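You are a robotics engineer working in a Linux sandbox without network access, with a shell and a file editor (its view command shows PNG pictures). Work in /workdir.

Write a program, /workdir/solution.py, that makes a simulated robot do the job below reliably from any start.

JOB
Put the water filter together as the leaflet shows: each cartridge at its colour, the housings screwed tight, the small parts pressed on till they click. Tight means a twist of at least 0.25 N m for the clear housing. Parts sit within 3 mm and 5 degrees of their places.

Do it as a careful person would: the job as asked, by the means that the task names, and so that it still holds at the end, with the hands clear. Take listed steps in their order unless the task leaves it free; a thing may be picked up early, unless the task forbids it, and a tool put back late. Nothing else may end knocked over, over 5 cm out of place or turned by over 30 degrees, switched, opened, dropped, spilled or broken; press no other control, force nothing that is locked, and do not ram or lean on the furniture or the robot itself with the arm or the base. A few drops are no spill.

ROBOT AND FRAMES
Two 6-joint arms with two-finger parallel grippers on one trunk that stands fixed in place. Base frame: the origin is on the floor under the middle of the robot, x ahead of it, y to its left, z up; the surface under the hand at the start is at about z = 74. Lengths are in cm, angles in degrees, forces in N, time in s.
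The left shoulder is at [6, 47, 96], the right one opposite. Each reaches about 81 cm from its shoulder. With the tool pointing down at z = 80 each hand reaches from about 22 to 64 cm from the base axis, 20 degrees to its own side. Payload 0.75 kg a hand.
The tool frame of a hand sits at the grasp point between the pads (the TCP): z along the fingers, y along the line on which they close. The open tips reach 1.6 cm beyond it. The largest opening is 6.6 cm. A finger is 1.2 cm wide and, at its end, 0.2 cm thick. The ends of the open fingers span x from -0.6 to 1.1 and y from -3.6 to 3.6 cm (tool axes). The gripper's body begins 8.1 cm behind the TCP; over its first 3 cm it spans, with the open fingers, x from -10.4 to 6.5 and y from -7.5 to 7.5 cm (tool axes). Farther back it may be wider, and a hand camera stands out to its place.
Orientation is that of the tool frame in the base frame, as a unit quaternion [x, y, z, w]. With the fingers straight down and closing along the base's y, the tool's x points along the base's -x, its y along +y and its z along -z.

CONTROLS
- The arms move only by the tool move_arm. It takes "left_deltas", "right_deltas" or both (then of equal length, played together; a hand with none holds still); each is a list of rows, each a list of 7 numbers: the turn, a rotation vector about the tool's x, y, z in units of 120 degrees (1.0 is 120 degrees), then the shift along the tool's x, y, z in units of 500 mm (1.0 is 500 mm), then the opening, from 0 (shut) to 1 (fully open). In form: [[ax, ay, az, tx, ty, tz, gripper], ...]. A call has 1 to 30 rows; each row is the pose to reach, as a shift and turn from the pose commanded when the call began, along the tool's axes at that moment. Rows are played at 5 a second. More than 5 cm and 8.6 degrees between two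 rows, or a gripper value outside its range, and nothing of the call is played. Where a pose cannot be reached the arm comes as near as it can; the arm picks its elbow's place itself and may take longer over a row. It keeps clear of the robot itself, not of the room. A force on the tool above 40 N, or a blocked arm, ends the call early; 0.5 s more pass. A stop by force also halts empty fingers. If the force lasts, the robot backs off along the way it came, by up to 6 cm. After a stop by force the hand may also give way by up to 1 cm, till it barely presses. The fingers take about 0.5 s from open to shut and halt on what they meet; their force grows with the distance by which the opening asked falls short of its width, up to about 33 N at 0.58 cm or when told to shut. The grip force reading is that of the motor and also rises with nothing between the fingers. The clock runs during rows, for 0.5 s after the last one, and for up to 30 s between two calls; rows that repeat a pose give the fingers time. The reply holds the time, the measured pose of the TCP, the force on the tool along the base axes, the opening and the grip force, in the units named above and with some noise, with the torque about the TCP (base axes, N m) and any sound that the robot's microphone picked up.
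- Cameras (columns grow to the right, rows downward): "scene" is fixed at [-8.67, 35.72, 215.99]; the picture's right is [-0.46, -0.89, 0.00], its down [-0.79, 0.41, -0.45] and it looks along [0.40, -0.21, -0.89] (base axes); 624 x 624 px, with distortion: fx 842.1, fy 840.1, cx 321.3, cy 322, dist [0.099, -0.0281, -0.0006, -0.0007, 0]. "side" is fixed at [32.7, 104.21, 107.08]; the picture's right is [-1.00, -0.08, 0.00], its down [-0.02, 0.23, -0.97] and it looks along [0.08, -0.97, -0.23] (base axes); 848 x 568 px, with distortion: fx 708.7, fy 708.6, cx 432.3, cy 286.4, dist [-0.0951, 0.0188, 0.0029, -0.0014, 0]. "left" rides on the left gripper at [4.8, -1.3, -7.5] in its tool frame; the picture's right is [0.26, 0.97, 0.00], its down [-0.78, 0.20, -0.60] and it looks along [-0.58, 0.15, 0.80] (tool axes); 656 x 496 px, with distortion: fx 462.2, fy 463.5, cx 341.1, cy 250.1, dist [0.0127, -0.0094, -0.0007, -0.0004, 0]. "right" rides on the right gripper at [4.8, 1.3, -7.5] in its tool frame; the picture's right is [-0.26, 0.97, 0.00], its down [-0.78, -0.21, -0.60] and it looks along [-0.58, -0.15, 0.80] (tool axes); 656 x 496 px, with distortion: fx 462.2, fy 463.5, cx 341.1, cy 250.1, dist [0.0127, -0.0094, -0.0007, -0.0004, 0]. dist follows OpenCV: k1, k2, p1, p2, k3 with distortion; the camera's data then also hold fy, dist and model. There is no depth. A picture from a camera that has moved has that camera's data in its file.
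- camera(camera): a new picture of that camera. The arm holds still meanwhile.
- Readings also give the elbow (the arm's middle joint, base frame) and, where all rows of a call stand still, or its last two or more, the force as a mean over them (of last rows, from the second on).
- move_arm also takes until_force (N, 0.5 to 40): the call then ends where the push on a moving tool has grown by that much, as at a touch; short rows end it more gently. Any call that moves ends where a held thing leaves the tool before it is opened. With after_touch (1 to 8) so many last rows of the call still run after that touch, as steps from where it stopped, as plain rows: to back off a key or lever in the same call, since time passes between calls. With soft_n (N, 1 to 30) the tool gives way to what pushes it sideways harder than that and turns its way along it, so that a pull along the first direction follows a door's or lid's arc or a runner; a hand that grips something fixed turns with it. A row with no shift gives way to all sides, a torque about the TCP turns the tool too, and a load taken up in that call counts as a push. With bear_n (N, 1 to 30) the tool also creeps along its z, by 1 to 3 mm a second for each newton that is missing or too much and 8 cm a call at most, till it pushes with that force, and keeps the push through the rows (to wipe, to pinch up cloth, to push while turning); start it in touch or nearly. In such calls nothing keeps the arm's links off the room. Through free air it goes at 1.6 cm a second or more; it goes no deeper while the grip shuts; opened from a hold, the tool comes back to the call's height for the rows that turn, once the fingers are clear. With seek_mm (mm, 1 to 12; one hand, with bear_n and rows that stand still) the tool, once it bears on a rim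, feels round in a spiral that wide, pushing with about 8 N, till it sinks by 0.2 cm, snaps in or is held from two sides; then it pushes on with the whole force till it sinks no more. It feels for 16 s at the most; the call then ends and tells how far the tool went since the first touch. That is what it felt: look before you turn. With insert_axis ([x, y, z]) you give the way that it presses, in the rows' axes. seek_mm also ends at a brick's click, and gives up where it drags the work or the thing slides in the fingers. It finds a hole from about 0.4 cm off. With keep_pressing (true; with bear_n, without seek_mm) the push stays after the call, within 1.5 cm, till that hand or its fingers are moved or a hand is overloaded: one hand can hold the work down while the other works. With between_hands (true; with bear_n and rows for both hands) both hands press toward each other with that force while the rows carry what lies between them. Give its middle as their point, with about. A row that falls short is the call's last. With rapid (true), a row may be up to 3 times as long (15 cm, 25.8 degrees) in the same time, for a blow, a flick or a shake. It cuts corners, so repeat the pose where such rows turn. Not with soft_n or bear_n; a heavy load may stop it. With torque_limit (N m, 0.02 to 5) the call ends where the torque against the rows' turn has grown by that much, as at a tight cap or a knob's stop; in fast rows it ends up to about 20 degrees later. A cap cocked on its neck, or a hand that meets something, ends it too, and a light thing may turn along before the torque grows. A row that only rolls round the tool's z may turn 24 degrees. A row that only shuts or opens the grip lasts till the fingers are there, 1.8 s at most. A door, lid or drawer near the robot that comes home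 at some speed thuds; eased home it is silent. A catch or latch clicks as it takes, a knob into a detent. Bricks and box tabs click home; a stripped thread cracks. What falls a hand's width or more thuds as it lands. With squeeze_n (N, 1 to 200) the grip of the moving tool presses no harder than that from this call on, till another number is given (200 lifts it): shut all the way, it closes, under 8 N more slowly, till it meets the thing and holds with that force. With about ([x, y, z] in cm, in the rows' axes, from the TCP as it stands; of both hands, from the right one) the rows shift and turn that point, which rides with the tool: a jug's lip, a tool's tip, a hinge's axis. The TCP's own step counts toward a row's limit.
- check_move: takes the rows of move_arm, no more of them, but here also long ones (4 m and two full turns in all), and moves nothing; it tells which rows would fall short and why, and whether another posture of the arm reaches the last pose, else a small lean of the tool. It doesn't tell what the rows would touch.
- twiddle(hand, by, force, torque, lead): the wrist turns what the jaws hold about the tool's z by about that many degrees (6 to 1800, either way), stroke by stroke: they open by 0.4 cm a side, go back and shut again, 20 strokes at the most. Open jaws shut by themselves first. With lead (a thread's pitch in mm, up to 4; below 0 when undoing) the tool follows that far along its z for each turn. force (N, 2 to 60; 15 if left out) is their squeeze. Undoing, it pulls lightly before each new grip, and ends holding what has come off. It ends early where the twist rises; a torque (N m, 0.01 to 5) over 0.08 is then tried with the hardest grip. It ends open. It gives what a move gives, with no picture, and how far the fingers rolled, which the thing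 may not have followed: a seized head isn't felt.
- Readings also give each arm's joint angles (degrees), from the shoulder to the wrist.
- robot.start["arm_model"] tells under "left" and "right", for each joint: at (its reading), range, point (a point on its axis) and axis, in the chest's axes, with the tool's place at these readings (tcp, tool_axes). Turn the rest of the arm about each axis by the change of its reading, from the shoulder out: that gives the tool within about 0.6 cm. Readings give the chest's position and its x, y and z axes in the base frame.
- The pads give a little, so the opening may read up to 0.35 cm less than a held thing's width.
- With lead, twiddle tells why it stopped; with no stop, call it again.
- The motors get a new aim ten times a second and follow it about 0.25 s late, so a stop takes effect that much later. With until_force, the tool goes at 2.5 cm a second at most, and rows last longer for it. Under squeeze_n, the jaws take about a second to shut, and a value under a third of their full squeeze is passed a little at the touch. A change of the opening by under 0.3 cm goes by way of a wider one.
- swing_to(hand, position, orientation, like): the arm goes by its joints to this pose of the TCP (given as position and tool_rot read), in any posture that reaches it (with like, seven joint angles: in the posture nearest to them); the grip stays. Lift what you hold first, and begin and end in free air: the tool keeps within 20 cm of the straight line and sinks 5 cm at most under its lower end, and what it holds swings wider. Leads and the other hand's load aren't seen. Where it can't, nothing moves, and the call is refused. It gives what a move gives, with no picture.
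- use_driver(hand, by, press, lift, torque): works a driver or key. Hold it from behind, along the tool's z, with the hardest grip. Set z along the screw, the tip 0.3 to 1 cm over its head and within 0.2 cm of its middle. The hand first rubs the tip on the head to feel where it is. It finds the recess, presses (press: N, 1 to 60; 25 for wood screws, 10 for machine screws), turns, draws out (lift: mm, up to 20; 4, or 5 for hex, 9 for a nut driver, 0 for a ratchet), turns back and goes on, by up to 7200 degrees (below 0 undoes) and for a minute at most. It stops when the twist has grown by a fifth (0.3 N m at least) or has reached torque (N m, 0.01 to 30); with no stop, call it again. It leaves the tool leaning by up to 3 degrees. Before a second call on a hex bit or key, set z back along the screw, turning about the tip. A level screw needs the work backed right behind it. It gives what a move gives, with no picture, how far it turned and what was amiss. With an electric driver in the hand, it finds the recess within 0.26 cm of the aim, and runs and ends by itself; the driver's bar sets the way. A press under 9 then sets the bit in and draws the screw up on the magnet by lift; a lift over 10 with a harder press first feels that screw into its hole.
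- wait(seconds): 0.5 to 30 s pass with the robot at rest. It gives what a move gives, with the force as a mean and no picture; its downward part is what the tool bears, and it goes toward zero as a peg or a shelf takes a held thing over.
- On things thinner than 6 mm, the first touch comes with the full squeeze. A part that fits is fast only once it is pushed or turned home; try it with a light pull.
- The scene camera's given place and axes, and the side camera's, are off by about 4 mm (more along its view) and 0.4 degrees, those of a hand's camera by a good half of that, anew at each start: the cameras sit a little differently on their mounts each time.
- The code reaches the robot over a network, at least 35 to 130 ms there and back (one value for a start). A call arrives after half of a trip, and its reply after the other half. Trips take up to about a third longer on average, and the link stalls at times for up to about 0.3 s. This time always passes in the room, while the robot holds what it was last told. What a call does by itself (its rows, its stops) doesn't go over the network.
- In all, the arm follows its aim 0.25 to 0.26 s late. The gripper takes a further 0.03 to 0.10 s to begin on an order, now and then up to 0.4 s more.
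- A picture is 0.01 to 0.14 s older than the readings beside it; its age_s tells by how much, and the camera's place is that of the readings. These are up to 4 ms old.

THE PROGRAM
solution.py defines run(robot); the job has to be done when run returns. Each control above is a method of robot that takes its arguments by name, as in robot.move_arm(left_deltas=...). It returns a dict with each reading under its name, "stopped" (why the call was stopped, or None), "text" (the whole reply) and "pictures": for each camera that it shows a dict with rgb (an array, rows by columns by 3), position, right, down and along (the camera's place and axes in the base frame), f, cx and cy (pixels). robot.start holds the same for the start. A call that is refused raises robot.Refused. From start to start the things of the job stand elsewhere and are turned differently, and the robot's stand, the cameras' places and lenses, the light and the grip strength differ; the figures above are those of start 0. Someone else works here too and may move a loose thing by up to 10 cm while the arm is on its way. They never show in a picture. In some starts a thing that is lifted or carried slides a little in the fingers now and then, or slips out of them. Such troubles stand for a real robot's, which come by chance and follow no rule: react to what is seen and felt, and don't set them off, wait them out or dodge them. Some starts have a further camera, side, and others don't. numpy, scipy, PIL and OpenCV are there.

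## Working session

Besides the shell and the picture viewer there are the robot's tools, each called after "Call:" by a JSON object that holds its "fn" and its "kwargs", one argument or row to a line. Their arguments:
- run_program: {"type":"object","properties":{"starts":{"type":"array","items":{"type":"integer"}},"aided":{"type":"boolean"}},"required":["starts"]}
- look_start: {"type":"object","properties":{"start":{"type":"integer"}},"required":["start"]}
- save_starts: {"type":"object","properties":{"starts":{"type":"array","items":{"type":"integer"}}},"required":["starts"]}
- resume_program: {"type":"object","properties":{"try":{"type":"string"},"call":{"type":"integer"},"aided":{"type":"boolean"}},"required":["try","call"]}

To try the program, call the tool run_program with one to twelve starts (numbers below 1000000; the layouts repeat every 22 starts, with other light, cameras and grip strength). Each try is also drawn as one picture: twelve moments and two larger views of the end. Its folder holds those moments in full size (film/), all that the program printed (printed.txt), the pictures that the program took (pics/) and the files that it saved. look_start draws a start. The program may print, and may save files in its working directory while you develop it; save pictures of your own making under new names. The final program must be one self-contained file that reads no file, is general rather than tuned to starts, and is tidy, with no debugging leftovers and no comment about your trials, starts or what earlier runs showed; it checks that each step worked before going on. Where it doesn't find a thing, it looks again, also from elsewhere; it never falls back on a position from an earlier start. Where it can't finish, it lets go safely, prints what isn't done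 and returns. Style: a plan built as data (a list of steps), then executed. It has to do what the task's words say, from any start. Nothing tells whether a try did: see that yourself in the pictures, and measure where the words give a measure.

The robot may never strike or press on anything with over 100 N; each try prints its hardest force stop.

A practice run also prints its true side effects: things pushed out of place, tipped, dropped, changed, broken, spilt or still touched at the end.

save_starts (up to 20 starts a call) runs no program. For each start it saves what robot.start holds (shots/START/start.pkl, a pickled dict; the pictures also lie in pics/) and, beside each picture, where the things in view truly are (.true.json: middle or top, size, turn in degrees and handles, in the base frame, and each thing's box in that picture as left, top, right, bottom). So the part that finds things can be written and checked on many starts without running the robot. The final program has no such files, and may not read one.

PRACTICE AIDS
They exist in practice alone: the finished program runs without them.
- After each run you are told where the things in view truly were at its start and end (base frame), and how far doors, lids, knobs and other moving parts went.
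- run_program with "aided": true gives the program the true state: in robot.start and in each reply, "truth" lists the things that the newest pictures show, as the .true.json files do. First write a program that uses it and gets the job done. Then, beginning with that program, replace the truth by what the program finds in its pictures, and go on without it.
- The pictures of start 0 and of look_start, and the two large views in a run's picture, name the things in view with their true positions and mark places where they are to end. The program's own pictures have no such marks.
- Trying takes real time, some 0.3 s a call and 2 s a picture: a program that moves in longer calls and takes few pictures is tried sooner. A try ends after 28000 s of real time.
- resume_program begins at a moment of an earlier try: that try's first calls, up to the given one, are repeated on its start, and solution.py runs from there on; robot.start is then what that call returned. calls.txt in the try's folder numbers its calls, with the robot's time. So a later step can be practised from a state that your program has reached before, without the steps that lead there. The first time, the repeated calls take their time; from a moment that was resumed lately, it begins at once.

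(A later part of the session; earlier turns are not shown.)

```bash
cd /workdir; cat src/j_ways.py; cat src/f_parts.py
```

```text
# ---------------------------------------------------------------- choosing ways

REST_AREAS = [(30, 5), (37, -5), (30, 24), (30, -24), (44, 46), (44, -30)]
LAST_RESORT = 45.0  # the cost of putting a part down on any free spot


def free_spots(room, step):
    """The spots of the table where a part may be put down, and how far they are from the nearest thing."""
    spots = room.open_table(step, 4.0)
    gap = cKDTree(room.points()[:, :2]).query(spots[:, :2])[0]
    free = (spots[:, 0] > 26) & (np.abs(spots[:, 1]) < 52) & (reach_to(spots) < 70) & (gap > 4.5)
    return spots[free], gap[free]


def rest_spots(room):
    """A free spot of the table in each of the areas where parts may be put down."""
    spots, gap = free_spots(room, 1.5)
    worth = [np.minimum(gap, 10) - 0.3 * norm(spots[:, :2] - area) for area in REST_AREAS]
    return spots[np.unique(np.argmax(worth, 1))]


def round_about(points, kind, pose):
    """The points, less those on which a part in this pose sits."""
    return points[norm((points - pose[0])[:, :2]) > SHAPES[kind][:, 6].max() + 0.6]


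def rise_from(kind):
    """How far a part goes straight up from its seat till it is clear."""
    return SEATS[kind].lip - SEATS[kind].leave + 1.5


def seat_stands(arms, room, step, points):
    pose = within(room.base, room.seat(step))
    return all_stands(arms, step.kind, room, pose, round_about(points, step.kind, pose), rise_from(step.kind),
                      TO_LEAVE, leaving=True)


def seat_cost(arms, room, step, snags=0.0):
    """How hard it is for the best hand and hold to get at the seat of a step, loose parts aside."""
    costs = seat_stands(arms, room, step, room.points(room.loose()))
    return (costs + [hold.cost for hold in holds(step.kind)] + snags).min()


class Journey:
    """The cheapest way of a loose part to the seat of a step: straight there, or by way of rests on the table,
    where it changes hands, hold or direction. Without a step it goes to a rest that is out of the way."""

    def __init__(self, arms, room, part, step=None, ignored=()):
        self.room, self.part, self.step, self.start = room, part, step, part.pose
        kind, points = part.kind, room.points([part, *ignored])
        stands = functools.partial(all_stands, arms, kind, room, points=points, rise=LIFT, more=TO_PICK)
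        upness = part.pose[1][2, 2]
        turns = [part.pose[1]] * bool(abs(upness) < 0.85) + lying(kind) * bool(upness < -0.3)
        self.rests, taking, leaving = [], [], []
        for spot in rest_spots(room):
            for pose in [(spot, np.eye(3))] + [resting(part.shape, rot_z(yaw) @ R, spot, room.floor)
                                               for R in turns for yaw in range(0, 360, 45)]:
                costs = stands(pose)
                left = stands(pose, leaving=True) if kind == "seal" else costs
                for k in range(len(SPINS) if kind in POINTED and pose[0] is spot else 1):
                    self.rests.append((pose[0], rot_z(SPINS[k]) @ pose[1]))
                    taking.append(np.roll(costs, -k, -1))
                    leaving.append(np.roll(left, -k, -1))
        taking, leaving = np.array(taking), np.array(leaving)
        own = np.array([hold.cost for hold in holds(kind)]) + part.snags
        straight = onward = self.any_spin(seat_stands(arms, room, step, points) if step else taking[0] + np.inf)
        for _ in range(4):
            self.values = REGRASP + (taking + own + onward).min((1, 2, 3)) if step else self.in_the_way()
            onward = np.minimum(straight, self.any_spin((leaving + self.values[:, None, None, None]).min(0)))
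        self.rise = max(LIFT, rise_from(kind) * (beyond_base(room.base, part.pose[0]) < 0))
        costs = stands(part.pose, rise=self.rise) + own + onward
        i, j, self.spin = best = np.unravel_index(costs.argmin(), costs.shape)
        self.arm, self.hold, self.cost = arms[i], holds(kind)[j], costs[best]
        self.straight = straight[best] == onward[best]
        self.snag = np.zeros((*costs.shape[:2], 1))
        self.snag[i, j] = 2.0

    def any_spin(self, costs):
        """The costs with the spin left free where the part is round."""
        return costs if self.part.kind in POINTED else np.broadcast_to(costs.min(-1, keepdims=True), costs.shape)

    def in_the_way(self):
        spots = np.array([pose[0] for pose in self.rests])
        return (np.maximum(25 - beyond_base(self.room.base, spots), 0) / 3
                + np.maximum(18 - norm(spots - self.part.pose[0]), 0))

    def grasp(self, back=0.0):
        """The tool's pose in which it takes the part, or that far back along its fingers."""
        p, R = within(self.part.pose, (self.hold.p[self.spin], self.hold.R[self.spin]))
        return p - back * R[:, 2], R

    def spoilt(self):
        """Whether the part has turned out to lie so that a new journey is needed."""
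        part, q = self.part, self.arm.solve(*self.grasp())
        if q is None or differ(part.pose, self.start, 1.2, 9):
            return True
        points = round_about(self.room.points([part]), part.kind, part.pose)
        points = points[points[:, 2] > min(part.pose[0][2], middle(part.shape, part.pose)[2]) + 1]
        note('room to grasp', clearance(self.arm, q, points, 0, self.hold.opening(TO_PICK), NOTHING))
        return clearance(self.arm, q, points, 0, self.hold.opening(TO_PICK), NOTHING) < -0.05

    def next_stop(self, held, to_seat):
        """The pose to which the part goes from the hand, as it truly lies there, and whether that is its seat.
        If it has slid so far that it cannot be set down straight, it is let go leaning."""
        kind, points, best = self.part.kind, self.room.points(), (np.inf,)
        clear = cKDTree(points[:, :2]).query([pose[0][:2] for pose in self.rests])[0] > 3.5
        round_ = kind not in POINTED

        def spun(pose, free):
            return [(pose[0], pose[1] @ rot_z(spin)) for spin in (SPINS if free else [0])]

        stops = [(np.minimum(value, 30), spun(pose, round_), False)
                 for value, pose, ok in zip(self.values, self.rests, clear) if ok]
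        stops += [(LAST_RESORT + max(8 - gap, 0), spun((spot, np.eye(3)), True), False)
                  for spot, gap in zip(*free_spots(self.room, 4.0))]
        for spot, tilt in itertools.product(rest_spots(self.room), (0, 20, 35, 50)):
            leaning = [resting(self.part.shape, tool_rot(way, tilt) @ held[1], spot, spot[2]) for way in SPINS]
            stops.append((2 * LAST_RESORT - 20 * leaning[0][1][2, 2], leaning, False))
        if to_seat and self.step and self.hold.under(tool_for(ORIGIN, held), ORIGIN) < 1.0:
            stops.append((0, spun(within(self.room.base, self.room.seat(self.step)), round_), True))
        for value, poses, final in sorted(stops, key=lambda stop: stop[0]):
            if value >= best[0]:
                break
            tools = [np.array(stack) for stack in zip(*[tool_for(pose, held) for pose in poses])]
            p, R = self.hold.letting_go(tools, poses[0])
            around = round_about(nearby(points, poses[0]), kind, poses[0])
            costs = value + stand_costs(self.arm, self.hold, p, R, around, self.room,
                                        rise_from(kind) if final else LIFT, TO_LEAVE, 6)
            best = min(best, (costs.min(), poses[costs.argmin()], final), key=lambda stop: stop[0])
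        if best[0] == np.inf:
            raise Trouble(f"there is no place for the {self.part.name}")
        note('next stop', best[0], best[1][0], best[2])
        return best[1:]


def choose_journey(arms, room, parts, step):
    """The cheapest journey of one of the parts to the seat, or of another part that is in its way."""
    best = min((Journey(arms, room, part, step) for part in parts), key=lambda journey: journey.cost)
    if best.cost > 14:
        ends = np.array([best.part.pose[0], within(room.base, room.seat(step))[0]])
        near = sorted((part for part in room.loose() if part is not best.part),
                      key=lambda part: norm((ends - part.pose[0])[:, :2]).min() - part.shape[:, 5].max())[:4]
        if Journey(arms, room, best.part, step, near).cost < best.cost - 1.5 * REGRASP:
            for k, other in enumerate(near):
                if Journey(arms, room, best.part, step, near[:k + 1]).cost < best.cost - 1.5 * REGRASP:
                    return Journey(arms, room, other)
    return best


def viewpoints(arm, mount, marks, room, others, count):
    """One or two postures from which the hand's camera sees the marks well, from different sides."""
    azimuth, tilt, far = np.array(list(itertools.product(SPINS, (0, 12, 24, 36), (17, 22, 28, 36)))).T
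    R = np.array([tool_rot(*angles) for angles in zip(azimuth, tilt)])
    along = R @ mount[1][:, 2]
    eyes = marks.mean(0) - far[:, None] * along
    q = inverse(arm.hand, eyes - R @ mount[0], R) - arm.offset
    cost = strain(q) + far / 8 + tilt / 30 + np.abs(q[:, 5]) / 90
    usable, points = np.argsort(cost)[:min(np.isfinite(cost).sum(), 160)], room.points()
    points = points[norm(points - marks.mean(0)) < 45]
    for k in usable:
        high = points[points[:, 2] > eyes[k, 2] - 14]
        cost[k] += cramp(clearance(arm, q[k], high, room.floor, FULL_OPENING, NOTHING) - 1.5)
        cost[k] += 8 * hidden(marks, eyes[k], others).mean()
    if not np.isfinite(cost[usable]).any():
        raise Trouble("there is no place to look from")
    apart = np.degrees(np.arccos(np.clip(along[usable] @ along[usable].T, -1, 1)))
    pairs = cost[usable] + cost[usable, None] + (count - 1) * np.maximum(38 - apart, 0) / 6
    chosen = usable[list(np.unravel_index(pairs.argmin(), pairs.shape))]
    return sorted(q[chosen], key=lambda posture: np.abs(posture - arm.q).sum())[:count]


def turning_range(arms, room, pose):
    """The arm and the hold that turn a housing best, and the directions of the tool between which they do.
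    Things round about count as higher than they are, since the hand sags and sinks with the thread."""
    points = round_about(room.points(), "housing", pose) + 0.9 * UP
    costs = all_stands(arms, "housing", room, pose, points, 0, TO_PICK, every=True)
    best = (np.inf,)
    for (i, arm), (j, hold) in itertools.product(enumerate(arms), enumerate(holds("housing"))):
        q = inverse(arm.hand, pose[0] + hold.p, hold.R)
        smooth = np.abs(np.roll(q, -1, 0) - q).max(1) < 28
        for first, count in itertools.product(np.flatnonzero(np.isfinite(costs[i, j])), range(2, 10)):
            spins = (first + np.arange(count + 1)) % len(SPINS)
            if smooth[spins[:-1]].all():
                best = min(best, (costs[i, j, spins].max() + hold.cost[first] / 2 + 24 / count,
                                  arm, hold, SPINS[first] + 10 * count, SPINS[first]), key=lambda way: way[0])
    if best[0] == np.inf:
        raise Trouble("no hand can turn the housing")
    note('turning range', best[0], best[1].hand, best[2].height, best[2].tilt, best[3:])
    return best[1:]


# ---------------------------------------------------------------- moving the base
# Here spots and directions on the table are complex numbers. A need is a set of spots in the base's frame,
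# each with a limit: one of them has to lie within its limit of a shoulder.

ALL_SEATS = [(np.array([complex(*at)]), np.array([limit]))
             for spots, limit in ((SOCKETS, 70.5), (POSTS.values(), 73.5)) for at in spots]
PULL_WAYS = np.arange(0, 360, 20)
DRAG, GYRATION = 19.0, 13.0  # the base's friction on the table, and how far from its middle that acts


def flat(p):
    return p[..., 0] + 1j * p[..., 1]


def wrist_need(arms, room, step):
    """The spots over which a wrist can be while its hand fits the part of a step."""
    pose, wrists = within(room.base, room.seat(step)), [np.full((1, 3), 500.0)]
    points = round_about(nearby(room.points(room.loose()), pose), step.kind, pose)
    for hold in holds(step.kind):
        if 0 <= hold.tilt < 60:
            p, R = pose[0] + hold.p @ pose[1].T, pose[1] @ hold.R
            costs = stand_costs(arms[0], hold, p, R, points, room, rise_from(step.kind), TO_LEAVE, anywhere=True)
            wrists.append((p - TOOL_LENGTH * R[:, :, 2])[costs + hold.cost < 7])
    wrists = np.vstack(wrists)
    return (flat((wrists - room.base[0]) @ room.base[1]),
            np.sqrt(np.maximum(57.0 ** 2 - (wrists[:, 2] - shoulder("left")[2]) ** 2, 0)))


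def too_far(needs, centre, facing):
    """By how much the needs are missed, for a pose or for many poses of the base."""
    shoulders = [np.asarray((flat(shoulder(hand)) - centre) / facing)[..., None] for hand in HANDS]
    misses = [np.min([(np.abs(spots - at) - limits).min(-1) for at in shoulders], 0) for spots, limits in needs]
    return np.sqrt((np.maximum(misses, 0) ** 2).sum(0))


def dragged(centre, facing, at, shift):
    """The base's pose once a point of it is drawn a little way over the table."""
    lever = facing * at
    turn = (shift * np.conj(lever)).imag / (GYRATION ** 2 + np.abs(lever) ** 2)
    return centre + shift - 1j * turn * lever, facing * np.exp(1j * turn)


class Pull:
    """The first of a few pulls on bare posts that slide the base, clear of what is fixed, to meet the needs."""

    def __init__(self, arms, room, needs):
        start, points = (flat(room.base[0]), flat(room.base[1][:, 0])), room.points(room.loose())
        posts = [at for at in POSTS.values() if not any(part.seat and part.step.at == at for part in room.parts)]
        poses = [(room.base[0] + room.base[1] @ [*at, 0], np.eye(3)) for at in posts]
        grips = np.array([self.efforts(arms, room.base, pose[0]) + [hold.cost for hold in holds("post")]
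                          + all_stands(arms, "post", room, pose, round_about(points, "post", pose), 0, TO_PICK,
                                       every=True) for pose in poses])
        grips = grips.reshape(-1, *grips.shape[2:])
        handles = np.repeat([complex(*at) for at in posts], len(PULL_WAYS))
        ways = np.tile(np.exp(1j * np.radians(PULL_WAYS)), len(posts))
        low = room.fixed[(room.fixed[:, 2] < room.base[0][2]) & (beyond_base(room.base, room.fixed) < 24)]
        low = np.unique(flat(low).round())
        self.missed, first = self.search(needs, start, handles, ways, grips.min((1, 2, 3)), low)
        choice, self.length = divmod(first, 10) if first >= 0 else (0, 0)
        i, j, spin = np.unravel_index(grips[choice].argmin(), grips.shape[1:])
        self.arm, self.hold, self.post = arms[i], holds("post")[j], posts[choice // len(PULL_WAYS)]
        self.way = heading(PULL_WAYS[choice % len(PULL_WAYS)])
        self.bases = [room.base]  # the base's poses, cm by cm
        for _ in range(self.length):
            start = dragged(*start, handles[choice], ways[choice])
            self.bases.append((np.array([start[0].real, start[0].imag, room.base[0][2]]),
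                               rot_z(np.angle(start[1], deg=True))))
        self.grasp = self.hold.p[spin], self.hold.R[spin]

    def tool(self, base, back=0.0):
        p, R = self.grasp
        return base[0] + base[1] @ [*self.post, 0] + p - back * R[:, 2], R

    @staticmethod
    def efforts(arms, base, post):
        """The costs of pulling at a post, by way, arm and spin: the pads slip along their faces,
        and an arm is weak across its reach."""
        ways = np.exp(1j * np.radians(PULL_WAYS))
        force = DRAG / np.hypot(1, (ways * np.conj(flat(post - base[0]))).imag / GYRATION)
        across = np.array([force * (ways * np.conj(flat(unit(post - shoulder(arm.hand))))).imag for arm in arms]).T
        slip = 10 * np.maximum(np.abs(np.cos(np.radians(PULL_WAYS[:, None] - SPINS))) - 0.55, 0)
        return slip[:, None, None] + 0.6 * np.maximum(np.abs(across) - 6, 0)[..., None, None] ** 2

    @staticmethod
    def search(needs, start, handles, ways, costs, low):
        """A beam search: what the best run of pulls leaves missed, and its first pull as 10 * choice + length."""
        def gap(centre, facing):
            local = (low - centre[..., None]) / facing[..., None]
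            return np.maximum(np.abs(local.real) - BASE_SIZE[0] / 2, np.abs(local.imag) - BASE_SIZE[1] / 2).min(-1)

        centre, facing, spent, first = np.array(start[:1]), np.array(start[1:]), np.zeros(1), np.full(1, -1)
        least, best = min(gap(centre, facing)[0] - 0.05, 0.6), (too_far(needs, *start), too_far(needs, *start), -1)
        for _ in range(5):
            pose, cost, found = (centre[:, None], facing[:, None]), spent[:, None] + 0.15 + 0.06 * costs, []
            for length in range(1, 7):
                pose = dragged(*pose, handles, ways)
                cost = np.where(gap(*pose) > least, cost + 0.02, np.inf)
                code = np.where(first[:, None] < 0, 10 * np.arange(len(ways)) + length, first[:, None])
                found.append((*pose, cost, code, too_far(needs, *pose)))
            centre, facing, spent, first, missed = (np.ravel(column) for column in zip(*found))
            order = np.argsort(missed + spent)
            cells = np.c_[centre.real / 1.5, centre.imag / 1.5, np.angle(facing, deg=True) / 3][order].round()
            keep = order[np.sort(np.unique(cells, axis=0, return_index=True)[1])[:30]]
            best = min(best, (missed[keep[0]] + spent[keep[0]], missed[keep[0]], first[keep[0]]))
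            centre, facing, spent, first = centre[keep], facing[keep], spent[keep], first[keep]
        return best[1:]


# ---------------------------------------------------------------- the filter
# A part's origin is the middle of its underside; the base's is the middle of its top, with x along it.

BASE_SIZE = np.array([35.0, 14.0, 3.6])
SOCKETS = [(-12.0, 2.5), (-3.5, 2.5), (5.0, 2.5)]
PATCH = (-2.4, -4.0)  # a socket's colour patch, from its middle
POSTS = {"elbow": (-15.0, -4.6), "drain cap": (0.8, -4.8), "spout": (13.5, 3.0), "knob": (13.5, -4.0)}
BASE_SHAPE = np.array(
    [upright(0, 1.37, 2.35, 2.0, at) for at in SOCKETS]
    + [upright(0.2, 1.5, 0.48, 0, at, ends=False) for at in SOCKETS]
    + [upright(0, 1.1, radius, 0, at) for at, radius in zip(POSTS.values(), (0.46, 0.39, 0.57, 0.33))])
SWAN_NECK = [(x, 0, z) for x, z in ((0, 3.9), (0, 12.5), (0.4, 13.85), (1.1, 14.5), (2, 14.92), (3, 15.02),
                                    (4.1, 14.97), (5, 14.72), (5.66, 14.3), (6, 13.5), (6, 11.45), (6, 11.4))]
SHAPES = {name: np.array(tubes, float) for name, tubes in {
    "seal": [upright(0, 0.38, 2.93, 2.42)],
    "cartridge": [upright(0, 7.8, 1.95, 0.66)],
    "end cap": [upright(0, 0.85, 0.55), upright(0.85, 1.15, 1.7), upright(1.15, 2.28, 0.87)],
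    "housing": [upright(0, 1.5, 2.87, 2.4), upright(1.5, 9.25, 2.78, ends=False, opaque=False),
                upright(1.5, 9.3, 2.42, opaque=False), upright(9.5, 9.7, 2.32, opaque=False)],
    "drain cap": [*push_fit(1.98, 0.97, 0.42), upright(1.98, 2.16, 0.78)],
    "elbow": [*push_fit(2.79, 1.17, 0.49), upright(2.79, 3.08, 0.9), [1.1, 0, 2.19, 2.4, 0, 2.19, 0.43, 0, 1, 1]],
    "spout": [*push_fit(3.4, 1.8, 0.6), upright(3.4, 3.6, 1.3, ends=False), upright(3.6, 3.8, 0.85, ends=False)]
    + [[*a, *b, 0.39, 0, b == SWAN_NECK[-1], 1] for a, b in itertools.pairwise(SWAN_NECK)],
    "knob": [*push_fit(2.15, 1.46, 0.36), upright(2.15, 2.47, 1.15)],
    "post": [upright(0, 1.1, 0.45)]}.items()}
NOTHING = np.zeros((0, 10))
RACK_HEIGHT, CLUTTER_HEIGHT = 1.6, 11.0

# Colours as ranges of View.hues.
COLOURS = {name: np.array(hues).T for name, hues in {
    "red": [(0.55, 1.4), (-0.45, 0.0), (-1.8, 0.3)],
    "orange": [(0.42, 0.8), (-0.8, -0.36), (-1.4, 0.3)],
    "yellow": [(0.1, 0.45), (-1.8, -0.7), (-1.2, 0.3)],
    "green": [(-0.9, -0.35), (-0.7, -0.2), (-1.7, 0.2)],
    "blue": [(-1.0, -0.28), (0.38, 1.1), (-1.7, 0.3)],
    "clear": [(-0.4, -0.04), (-0.08, 0.4), (-1.5, -0.3)],
    "black": [(-0.1, 0.17), (-0.26, 0.14), (-2.8, -0.9)],
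    "white": [(-0.04, 0.09), (-0.14, 0.06), (-0.7, 0.3)],
    "chrome": [(-0.1, 0.07), (-0.13, 0.12), (-2.5, 0.5)],
    "wood": [(0.15, 0.27), (-0.42, -0.24), (-0.55, 0.1)],
    "brown": [(0.15, 0.36), (-0.24, -0.1), (-2.0, -0.66)]}.items()}
WOOD = np.array([0.83, 0.685, 0.515])  # the table against the white of the base
PARTS = ([("seal", "red")] * 3 + [("cartridge", colour) for colour in ("orange", "black", "white")]
         + [("housing", "clear")] * 3 + [("end cap", "blue")] * 3
         + [("drain cap", "yellow"), ("elbow", "green"), ("knob", "black"), ("spout", "chrome")])
POINTED = ("elbow", "spout")  # the kinds that are not round
FLAT_TOPPED = ("end cap", "housing", "drain cap", "elbow", "knob")  # those that can stand upside down

# For each kind the heights over the base at which it ends, at which it is let go, and of the lip it must clear.
Seat = collections.namedtuple("Seat", "end leave lip")
SEATS = {"seal": Seat(0.0, 0.0, 1.37), "cartridge": Seat(0.0, 0.0, 1.5), "end cap": Seat(6.95, 6.95, 7.8),
         "housing": Seat(0.4, 1.4, 9.25), **dict.fromkeys(POSTS, Seat(0.0, 0.0, 1.1))}
THREAD_PITCH = 0.33
Step = collections.namedtuple("Step", "kind colour at yaw")


class Part:
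    def __init__(self, kind, colour):
        self.kind, self.colour, self.shape = kind, colour, SHAPES[kind]
        self.name = f"{colour} {kind}"
        self.pose = None  # in the room while it is loose and known
        self.seat = self.step = None  # its pose on the base and its step of the plan, once it is fitted
        self.strayed = False  # whether it has been lost and found again since it was last held
        self.missed_at = []  # where it seemed to be but was not
        self.handled = False  # whether it has been in a hand
        self.refusals = 0  # how often it would not go on its seat
        self.snags = 0.0  # added costs of the arms and holds with which there was trouble

    def lose(self):
        self.pose = None
        return Trouble(f"the {self.name} is not where it was")


def resting(shape, R, at, floor):
    """The pose in which a shape with this turn rests on a floor, its middle over a spot."""
    tubes = placed(shape, (np.zeros(3), R))
    slope = norm(unit(tubes[:, 3:6] - tubes[:, :3])[:, :2])
    lowest = (np.minimum(tubes[:, 2], tubes[:, 5]) - tubes[:, 6] * slope).min()
    return np.r_[np.asarray(at)[:2] - middle(shape, (np.zeros(3), R))[:2], floor - lowest], R


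def amiss(kind, pose, aim, shift, turn):
    """Whether a part is farther than this from where it should be; a round one may be spun any way."""
    leaning = np.degrees(np.arccos(min(pose[1][:, 2] @ aim[1][:, 2], 1)))
    return leaning > turn or differ(pose, aim, shift, turn if kind in POINTED else 360)


def upside_down(shape, pose):
    return pose[0] + pose[1][:, 2] * shape[:, 5].max(), pose[1] @ rot_vec([180, 0, 0])


def middle(shape, pose):
    return pose[0] + pose[1][:, 2] * shape[:, 5].max() / 2
```

```bash
cd /workdir; cat src/h_room.py; cat dev/hook.py; cat dev/ck.py; cat dev/calls.py; ls runs | tail -30
```

```text
# ---------------------------------------------------------------- the room

PLATFORM = [9, 0, 83] + grid((8, 2), (58, 2), (0, 1))  # the top of what the arms stand on


def shell(tubes, step=0.8):
    """Points all over the outside of tubes."""
    points = [np.zeros((0, 3))]
    for tube in tubes:
        a, b, outer = tube[:3], tube[3:6], tube[6]
        ring = outer * circle(unit(b - a), int(4 + 6.3 * outer / step))
        points += [centre + ring for centre in np.linspace(a, b, 2 + int(norm(b - a) / step))]
        points += [end + ring[::2] / 2 for end in (a, b) if not tube[7]]
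    return np.vstack(points)


def patches(spots, least):
    """Those of the spots that lie together with at least so many others."""
    tree = cKDTree(spots)
    patch = connected_components(tree.sparse_distance_matrix(tree, 0.7, output_type="coo_matrix"))[1]
    return spots[np.bincount(patch)[patch] >= least]


def arm_tubes(arm):
    """Tubes that cover an arm in a picture."""
    p, R, points, _ = chain(arm.hand, arm.q + arm.offset)
    gripper = [((0, 0, -23), (0, 0, 0), 4), ((0, -8, -9.5), (0, 8, -9.5), 3.5), ((7, 0, -10), (-12, 0, -12), 3)]
    links = [(points[0] - 20 * UP, points[0], 8), (points[0], points[2], 5), (points[2], points[3], 5)]
    links += [(p + R @ a, p + R @ b, radius) for a, b, radius in gripper]
    return np.array([[*a, *b, radius, 0, 0, 1] for a, b, radius in links])


class Room:
    """What is known of the table: the base, the parts on and round it, and the things that must stay put."""

    def __init__(self, base, leaflet, view):
        self.base, self.leaflet, self.floor = base, leaflet, base[0][2] - BASE_SIZE[2]
        self.parts = [Part(*kind) for kind in PARTS]
        foot, R, (width, length) = leaflet
        sheet = foot + (grid((width / 2, 1.2), (length / 2, 1.2), (0, 1)) + [0, length / 2, 0]) @ R.T
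        self.fixed = np.vstack([sheet, PLATFORM])
        self.first_view, self.first_places = view, np.zeros((0, 3))  # from above; points on the parts in it
        self.changed = table_spots(1.0)  # the spots that are not known to be as they were then

    def loose(self):
        return [part for part in self.parts if part.pose is not None]

    def put(self, part, pose, strayed=False):
        """Notes where a loose part is; what was taken for something tall at that spot was the part itself."""
        part.pose, part.strayed = pose, strayed
        self.fixed = self.fixed[cKDTree(shell(placed(part.shape, pose))[:, :2]).query(self.fixed[:, :2])[0] > 0.7]

    def astray(self, part):
        """Whether a loose part is toppled, or on or against the base."""
        return bool(part.pose[1][2, 2] < 0.999 or beyond_base(self.base, part.pose[0]) < part.shape[:, 6].max())

    def filter_shape(self, without=()):
        """The base with the parts fitted so far, in its own frame."""
        return np.vstack([BASE_SHAPE] + [placed(part.shape, part.seat)
                                         for part in self.parts if part.seat and part not in without])

    def loose_tubes(self, without=()):
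        return np.vstack([NOTHING] + [placed(part.shape, part.pose) for part in self.loose() if part not in without])

    def tubes(self, without=()):
        return np.vstack([placed(self.filter_shape(without), self.base), self.loose_tubes(without)])

    def points(self, without=()):
        """Points on everything that stands on the table; loose parts get a margin."""
        tubes = np.vstack([placed(self.filter_shape(without), self.base),
                           self.loose_tubes(without) + 0.25 * np.eye(10)[6]])
        box = grid(*[(half, half / round(half / 0.9)) for half in BASE_SIZE / 2])
        box = box[(np.abs(box[:, :2]) > BASE_SIZE[:2] / 2 - 0.1).any(1) | (box[:, 2] > BASE_SIZE[2] / 2 - 0.1)]
        return np.vstack([self.fixed, self.base[0] + (box - UP * BASE_SIZE[2] / 2) @ self.base[1].T, shell(tubes)])

    def seat(self, step):
        """The pose on the base in which the part of a step is let go; an end cap goes by its cartridge."""
        under = [part.seat for part in self.parts
                 if step.kind == "end cap" and part.kind == "cartridge" and part.seat and part.step.at == step.at]
        foot = under[0] if under else (np.r_[step.at, 0], np.eye(3))
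        return foot[0] + SEATS[step.kind].leave * foot[1][:, 2], rot_z(step.yaw)

    def open_table(self, step, margin):
        """Spots of the table, less those under the base or the leaflet or within `margin` of them."""
        spots, (foot, R, (width, _)) = table_spots(step, z=self.floor), self.leaflet
        local = (spots - foot) @ R
        covered = (np.abs(local[:, 0]) < width / 2 + margin) & (local[:, 2] < margin)
        return spots[~covered & (beyond_base(self.base, spots) > margin)]

    def note_changes(self, view, covers):
        """Compares a view from above with the first one: a part that has been dropped is where something is new."""
        first, spots = self.first_view, table_spots(1.0, z=self.floor)
        change = norm(cv2.GaussianBlur(np.log((view.tones + 0.1) / (first.tones + 0.1)), (0, 0), 1))
        same = view.sample(cv2.dilate(change, np.ones((5, 5))), view.project(spots + UP)) < 0.15
        same &= visible(view, spots, covers) & (beyond_base(self.base, spots) > 3)
        self.changed = np.vstack([spots[~same], self.first_places])

    def search(self, part, view, witnesses, others, toppled=False):
        """The most likely resting pose of a part and its score: sought in one view, judged also by the others."""
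        table = self.open_table(0.35, 0.5)
        floors = [table + UP * RACK_HEIGHT * (part.kind == "seal" and not toppled)]
        if toppled:
            floors.append(self.base[0] + grid(*[(half, 0.35) for half in BASE_SIZE[:2] / 2], (0, 1)) @ self.base[1].T)
        taken = cKDTree(shell(self.tubes([part]))[:, :2])
        clutter = cKDTree(self.fixed[self.fixed[:, 2] > self.floor + 3, :2])
        others, found = np.vstack([others, self.tubes([part])]), []
        if part.colour == "chrome":
            view = without_known(view, shell(others))
        for spots in floors:
            spots = spots[(reach_to(spots) < 81) & (toppled | (spots[:, 0] > 23) & (np.abs(spots[:, 1]) < 58))]
            if part.handled:
                spots = spots[cKDTree(self.changed[:, :2]).query(spots[:, :2])[0] < 2 + part.shape[:, 5].max() / 3]
            for spot in part.missed_at:
                spots = spots[norm((spots - spot)[:, :2]) > 2.7]
            found += sightings(part, view, spots[taken.query(spots[:, :2])[0] > 0.7], stances(part.kind, toppled))
        judged = [(0.0, None)]
        for score, pose in sorted(found, key=lambda item: -item[0])[:8]:
            share = shown(part, pose, view, others)
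            if score < 0.6 * judged[0][0] or self.overlaps(part, pose) or share < 0.2:
                continue
            score *= share ** (2 if part.colour == "chrome" else 0.5)
            seen = [v for v in witnesses if shown(part, pose, v, others) > 0.45]
            if len(seen) > 1:
                seen = sorted(seen, key=lambda v: norm(v.p - pose[0]))[:5]
                yaws = {"elbow": range(0, 360, 20), "spout": (-15, 0, 15)}.get(part.kind, [0])
                second, better = best_near(part, [(pose[0], rot_z(yaw) @ pose[1]) for yaw in yaws], seen, others, 1.0)
                score, pose = (score + second) / 2, better if second > 0.2 else pose
            elif witnesses:
                score *= 0.65
            judged.append((score * (0.5 if clutter.query(middle(part.shape, pose)[:2])[0] < 0.7 else 1), pose))
            judged.sort(key=lambda item: -item[0])
        return judged[0]

    def presence(self, part, view, covers, least):
        """How much of a loose part's colour a view shows at its place; 1 if less than this share is in sight."""
        others, shifts = np.vstack([covers, self.tubes([part])]), grid((0.6, 0.3), (0.6, 0.3), (0, 1))
        if shown(part, part.pose, view, others) < least:
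            return 1.0
        return colour_scores(view, placed(part.shape, part.pose), others, shifts, COLOURS[part.colour]).max()

    def gone(self, view, covers):
        return [part for part in self.loose() if self.presence(part, view, covers, 0.6) < 0.3]

    def base_has_moved(self, view, covers):
        """Whether the view shows the table where the rim of the base should be."""
        rim = grid((16.5, 0.75), (6, 0.75), (0, 1))
        rim = self.base[0] + rim[(np.abs(rim[:, :2]) > [16.4, 5.9]).any(1)] @ self.base[1].T
        rim = rim[visible(view, rim, np.vstack([covers, self.tubes()]))]
        return int((view.likeness(COLOURS["wood"], view.project(rim)) > 0.5).sum()) > 8 if len(rim) else False

    def overlaps(self, part, pose):
        """Whether the part would share its place with a loose one, or with a fitted one of its kind."""
        centre, radius = middle(part.shape, pose), part.shape[:, 6].max()
        others = [(other.shape, other.pose) for other in self.loose() if other is not part]
        others += [(other.shape, within(self.base, other.seat))
                   for other in self.parts if other.seat and other.kind == part.kind and other is not part]
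        return any(norm((centre - middle(shape, at))[:2]) < 0.8 * (radius + shape[:, 6].max()) for shape, at in others)

    def map_clutter(self, view, arms, witnesses):
        """Marks what else stands on the table, from a view from above in which tubes cover the arms:
        brown things are low, and other spots where no view shows wood are taken to be tall."""
        spots, solid = self.open_table(0.6, 1.0), self.tubes()
        solid[:, 6:] = solid[:, 6:] * [1, 0, 0, 0] + [0.6, 0, 0, 1]
        solid[:, 2] -= 0.5
        over_base = spots + (view.p - spots) * BASE_SIZE[2] / (view.p[2] - self.floor)
        spots = spots[visible(view, spots, np.vstack([solid, arms])) & (beyond_base(self.base, over_base) > 0.8)]
        pixels = view.project(spots + 0.7 * UP)
        wood = sum(v.sample(cv2.erode(v.likeness(COLOURS["wood"]) * v.clear, np.ones((3, 3))), v.project(spots)) > 0.5
                   for v in witnesses)
        low = spots[view.likeness(COLOURS["brown"], pixels) > 0.5]
        tall = spots[(view.sample(view.hues, pixels)[:, 0] < 0.07) & (wood < 2)]
        low, tall = patches(low, 40), patches(tall, 4)
        columns = np.unique(tall[:, :2].round(), axis=0) @ np.eye(2, 3) + UP * self.floor
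        ribs = shell(self.rack_ribs())
        low[:, 2] += np.where(cKDTree(np.vstack([ribs, PLATFORM])).query(low)[0] < 4, 0.5, 0.95)
        self.fixed = np.vstack([self.fixed, ribs, low]
                               + [columns + UP * z for z in np.linspace(0.5, CLUTTER_HEIGHT, 8)])

    def rack_ribs(self):
        """The ribs on which the seals lie; they run across the row of seals."""
        seals = np.array([part.pose[0] for part in self.loose() if part.kind == "seal"])
        if len(seals) < 2:
            return NOTHING
        along = np.linalg.svd((seals - seals.mean(0)) * [1, 1, 0])[2][0]
        return np.array([[*middle_ - 3.8 * np.cross(UP, along), *middle_ + 3.8 * np.cross(UP, along), 0.25, 0, 0, 1]
                         for seal in seals for middle_ in seal - 0.25 * UP + np.outer([-1.5, 1.5], along)])
# development only: logs every call of the robot
import pickle,time,glob,io,os,numpy as np
_f=open('log.txt','w'); T0=time.time()
np.set_printoptions(precision=2,suppress=True,linewidth=220)
def say(*a): print(*a,file=_f,flush=True)
class Spy:
    def __init__(s,r): s._r=r; s.start=r.start; s.Refused=r.Refused; s.n=0; s.t=r.start.get('time_s',0); s.last=r.start; s.truth=r.start.get('truth'); s.out=open('calls.pkl','wb'); s.keep('start',{},r.start)
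    def keep(s,name,kw,o):
        pickle.dump((name,kw,{k:({c:{a:b for a,b in d.items() if a!='rgb'} for c,d in v.items()} if k=='pictures' else v) for k,v in o.items()}),s.out); s.out.flush()
    def __getattr__(s,name):
        f=getattr(s._r,name)
        def g(**kw):
            o=f(**kw); s.n+=1; s.keep(name,kw,o); s.t=o.get('time_s',s.t); s.last=o; s.truth=o.get('truth',s.truth)
            extra=[l for l in o['text'].split('\n') if not l.startswith(('left_','right_','chest','time_s','truth')) and 'joints allow' not in l]
            if extra and name!='camera': say(f'   [{s.n} t={s.t}]',' | '.join(extra)[:400])
            return o
        return g
class _P(pickle.Pickler):
    def persistent_id(s,o): return 'robot' if isinstance(o,Spy) else None
def checkpoint(robot,state,name=''):
    with open(f'ck_{robot.n}.pkl','wb') as f: _P(f).dump(state)
    say(f'== checkpoint {robot.n} t={robot.t} real={time.time()-T0:.0f} {name}')
def restore(robot,run,n):
    class U(pickle.Unpickler):
        def persistent_load(s,i): return robot
    robot.n=n
    return U(open(f'/workdir/runs/{run}/ck_{n}.pkl','rb')).load()
import sys,glob,re; sys.path.insert(0,'/workdir/dev')
import all as A
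from all import *
def ck(run,n=None):
    d=glob.glob(f'/workdir/runs/{run}')[0]; ns=sorted(int(f.split('_')[-1][:-4]) for f in glob.glob(d+'/ck_*.pkl')); k=max(x for x in ns if n is None or x<=n)
    class U(pickle.Unpickler):
        def persistent_load(s,i): return None
    f=U(open(f'{d}/ck_{k}.pkl','rb')).load()[0]
    for p in f.room.parts:
        p.shape=SHAPES[p.kind]
        if not hasattr(p,'strayed'): p.strayed=False; p.missed_at=[]; p.snags=0.
    return f
def log(run): return open(f'/workdir/runs/{run}/log.txt').read().split('\n')
def ws(run): return sorted(int(f[-8:-4]) for f in glob.glob(f'/workdir/runs/{run}/w*.pkl'))
# usage: calls.py run hand first last -- the readings of a range of calls
import sys,pickle,numpy as np
np.set_printoptions(precision=2,suppress=True,linewidth=200)
def calls(run):
    f=open(f'/workdir/runs/{run}/calls.pkl','rb'); out=[]
    while True:
        try: out.append(pickle.load(f))
        except EOFError: return out
if __name__=='__main__':
    C=calls(sys.argv[1]); h=sys.argv[2]
    for n in range(int(sys.argv[3]),int(sys.argv[4])+1):
        name,kw,o=C[n]
        if name=='camera': print(n,'camera',kw); continue
        print(n,name,len(kw.get(h+'_deltas',[])),np.array(o[h+'_position']),np.array(o[h+'_contact_force']),o[h+'_opening'],o.get('heard',''),o['stopped'] or '')
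034_start154
034_start155
034_start156
034_start160
034_start161
034_start162
034_start164
034_start167
035_start156
035_start157
035_start159
035_start178
035_start179
035_start181
035_start200
035_start201
035_start203
035_start222
036_start223
036_start225
036_start228
036_start229
036_start231
036_start233
036_start236
036_start239
036_start244
036_start266
037_start222
038_start222
```

```bash
cd /workdir; awk '$1>=394 && $1<=470 || /checkpoint (394|4[0-7])/' runs/035_start222/log.txt | cut -c1-220 | head -70; dev/py dev/calls.py 035_start222 right 415 440
```

```text
== checkpoint 40 t=48.5 real=103 ('seal', 'red', (-12.0, 2.5), 0) mem=309 cpu=17
== checkpoint 40 t=48.5 real=107 ('seal', 'red', (-12.0, 2.5), 0) mem=309 cpu=21
 394 base [-0.03 0.04 -0.05] -0.08 0.72
 394 seated blue end cap [0.10 0.04 0.00] [0.24 0.38 0.00] 0.75 0.72
== checkpoint 394 t=615.9 real=1018 ('housing', 'clear', (-12.0, 2.5), 0) mem=309 cpu=117
 394 pick clear housing [47.92 -25.33 74.06] right 7.20 41 280 0.42 True
 399 base [0.11 -0.21 0.01] 0.48 0.64
 401 locate clear housing [-0.07 -0.13 -0.02] [0.00 -0.00 0.00] 0.68 0.72 1.00
 402 room to grasp 2.18
 405 locate clear housing [-0.13 -0.05 0.12] [0.00 -0.00 0.00] 0.57 0.49 0.61
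 405 room to grasp 2.33
 407 come to grasp [-0.20 -0.06 -0.14] [-0.30 0.27 -0.15]
 410 at grasp [-0.12 0.01 -0.06] [0.04 0.09 0.10] [-3.40 -3.10 0.40] 1.00
 411 closed 5.44 5.56 [-0.13 -0.04 -0.06] [-0.09 0.04 0.07]
 413 in hand [0.05 -0.03 0.12] [-0.00 0.00 0.00] 0.53 1
 413 next stop 0.00 [58.28 -3.59 79.09] True
 417 in hand [0.04 -0.01 -0.02] [-0.00 0.00 0.00] 0.51 1
 420 offer [0.00 0.00 0.00] [0.05 0.03 7.20] 7.85 [0.20 1.20 0.60]
 425 press 2 [-0.06 -0.06 -0.01] [-2.30 -1.70 6.30] 
 426 in hand [0.02 0.02 -0.03] [-0.00 0.00 0.00] 0.39 1
 426 home? [-0.11 -0.07 -0.01] [0.00 0.00 1.00]
 433 base [0.00 0.03 -0.01] 0.33 0.60
 433 seated clear housing [0.06 -0.03 0.02] [-0.61 -0.07 -0.00] 0.56 0.63
 433 turning range 4.18 right 7.20 41 (80 0)
 437 stroke True 80 [0.02 -0.01 0.08] [58.34 -3.58 85.30] [-2.00 -4.90 3.30] [0.04 -0.09 0.12] 5.50
 442 stroke True 80 [-0.12 0.13 0.12] [58.40 -3.59 85.23] [-4.00 -5.70 3.50] [-0.08 -0.18 0.10] 5.46
 447 stroke True 79 [-0.08 0.00 0.02] [58.44 -3.53 85.16] [-4.40 -4.50 2.50] [-0.02 -0.07 0.11] 5.50
 452 stroke True 79 [-0.12 0.04 0.05] [58.47 -3.53 85.09] [-4.40 -4.90 3.80] [0.01 -0.12 0.13] 5.48
 457 stroke True 79 [-0.20 -0.00 0.01] [58.49 -3.51 85.01] [-5.50 -6.20 4.30] [-0.07 0.07 0.13] 5.51
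 464 base [0.00 0.05 -0.05] 0.07 0.60
 464 seated clear housing [0.03 0.09 0.08] [-0.60 -0.23 -0.00] 0.54 0.58
== checkpoint 464 t=744.5 real=1247 ('housing', 'clear', (-3.5, 2.5), 0) mem=309 cpu=129
 464 pick clear housing [55.27 -14.12 74.06] right 8.50 55 340 3.71 True
 466 locate clear housing [0.01 -0.08 -0.00] [0.00 0.00 0.00] 0.71 0.75 1.00
 467 room to grasp 2.99
 470 locate clear housing [-0.09 -0.04 0.10] [0.00 -0.00 0.00] 0.65 0.39 0.46
 470 room to grasp 3.11
415 move_arm 1 [58.15 -3.89 97.3 ] [-5.5 -4.4 -2.4] 5.44  
416 camera {'camera': 'scene'}
417 camera {'camera': 'right'}
418 move_arm 5 [58.23 -3.76 95.5 ] [1.2 0.  0.4] 5.44  
419 move_arm 2 [58.31 -3.9  95.41] [ 4.7  3.3 -1.5] 5.44  
420 move_arm 6 [58.4  -3.86 94.27] [0.2 1.2 0.6] 5.44  
421 move_arm 9 [58.37 -3.82 88.04] [0.7 0.8 2. ] 5.44  
422 move_arm 2 [58.43 -4.02 87.77] [-1.1 -0.4  0.6] 5.44  
423 move_arm 2 [58.35 -3.95 87.74] [-3.5 -3.3 -0.9] 5.44  
424 move_arm 4 [58.28 -3.96 87.08] [-0.1 -0.5  0.5] 5.44  
425 move_arm 4 [58.29 -3.95 87.06] [-2.3 -1.7  6.3] 5.44  
426 camera {'camera': 'right'}
427 move_arm 3 [58.28 -3.95 87.07] [-1.3  0.2  1.8] 5.44  
428 move_arm 1 [58.2  -3.96 86.9 ] [2.9 2.2 0.1] 6.59  
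429 move_arm 6 [56.22 -5.66 89.91] [ 4.3  4.3 -1.4] 6.59  
430 move_arm 5 [51.22 -6.03 87.85] [-3.  -2.5  0.1] 6.59  
431 camera {'camera': 'right'}
432 move_arm 9 [ 54.57 -13.41  92.7 ] [-6.9 -4.2 -1.2] 6.59  
433 camera {'camera': 'right'}
434 move_arm 13 [57.74 -6.26 89.03] [-5.7 -2.8  0. ] 6.59  
435 move_arm 7 [58.54 -3.92 86.01] [-4.8 -2.8  0.3] 6.59  
436 move_arm 1 [58.54 -3.82 86.03] [-3.1 -2.7  1.1] 5.5  
437 move_arm 15 [58.38 -3.83 85.88] [-2.  -4.9  3.3] 5.5  
438 move_arm 2 [58.36 -3.83 85.88] [-0.7 -1.3  0.9] 5.5  
439 move_arm 1 [58.24 -3.85 85.46] [1.1 2.6 0.4] 6.61  
440 move_arm 15 [58.62 -4.13 85.98] [-6.7 -3.7  0.2] 6.61  
```

```bash
cd /workdir; cat solution.py | head -5; ls runs/037_start222 runs/038_start222 | head -40; cat runs/037_start222/printed.txt runs/038_start222/printed.txt | head -80; ls dev
```

```text
"""Puts the water filter together as its leaflet shows.

The arms first calibrate their joints and cameras and find the base and all parts. The plan is a list of steps, one
for each seat. For each step a part is measured from close by, taken, measured again in the fingers, carried (by
way of the table where it must change hands or holds), put on and checked. After any trouble the robot looks again.
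runs/037_start222:
calls.txt
film
film.png
pics
printed.txt
solution.py

runs/038_start222:
calls.txt
film
film.png
pics
printed.txt
solution.py
[58.29, -3.93, 87.04] [-1.3, -1.2, 5.7]
[0, 0, -0.12] 0 [58.29, -3.93, 87.04] [-2.0, -2.0, 6.8] None None
[0, 0, -0.12] 0 [58.3, -3.93, 87.03] [0.1, 1.1, 8.4] None None
[0, 0, -0.12] 0 [58.3, -3.93, 87.03] [0.0, -0.1, 8.1] None None
[0, 0, -0.12] 0 [58.32, -3.91, 87.03] [-0.8, -0.6, 9.3] None None
[0, 0, -0.12] 0 [58.33, -3.91, 87.02] [-1.5, -0.9, 9.5] None None
[0, 0, -0.12] 0 [58.33, -3.91, 87.03] [-2.8, -1.2, 9.2] None None
[0, 0, -0.12] 0 [58.34, -3.89, 87.02] [-3.1, -2.9, 10.4] None None
[0, 0, -0.12] 0 [58.47, -3.84, 86.95] [3.8, 4.4, 8.8] None None
[0, 0, -0.12] 0 [58.47, -3.84, 86.94] [1.3, 0.1, 9.5] None None
[0, 0, -0.12] 0 [58.48, -3.83, 86.94] [0.6, 0.4, 10.4] None None
[0, 0, 0.15] 0 [58.48, -3.83, 86.94] [-0.7, 0.6, 10.5] None None
[0, 0, 0.15] 0 [58.48, -3.83, 86.94] [0.8, -0.4, 8.8] None None
[0, 0, 0.15] 0 [58.47, -3.83, 86.94] [0.5, 0.2, 7.7] None None
[0, 0, 0.15] 0 [58.47, -3.84, 86.95] [1.7, 2.0, 6.5] None None
[0, 0, 0.15] 0 [58.46, -3.84, 86.95] [3.0, 1.8, 5.9] None None
[0, 0, 0.15] 0 [58.44, -3.85, 86.97] [4.6, 4.4, 0.8] None None
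[0, 0, 0.15] 0 [58.44, -3.85, 86.97] [5.7, 5.0, 0.5] None None
[0, 0, 0.15] 0 [58.43, -3.85, 86.97] [7.1, 6.0, -0.4] None None
[0, 0, 0] 1 [58.46, -3.82, 87.03] [1.0, 0.0, 1.3] None None
[58.28, -3.95, 87.05] [-0.9, 0.0, 1.0] None
[58.26, -3.9, 87.06] [1.3, 1.8, 0.9] None
[56.2, -5.66, 89.95] [5.1, 5.5, -1.2] None
__pycache__
all.py
ba.py
basefit.py
build.py
cal.py
cal3.pkl
calls.py
ck.py
colours.py
crop.py
ed.py
ends.py
exp.py
fd.py
fingers.pkl
fingers.py
fingers2.py
fit.py
fit2.py
geo.py
geomfit.py
grip.py
hook.py
ins.py
kin.py
lag.py
launch.sh
lay.py
live.py
mv.py
partfit.py
path.py
pl.py
plot.py
pu.py
py
rp.py
s3.py
sh.py
sheet.py
stats.py
sv.py
t.py
views.py
wv.py
```

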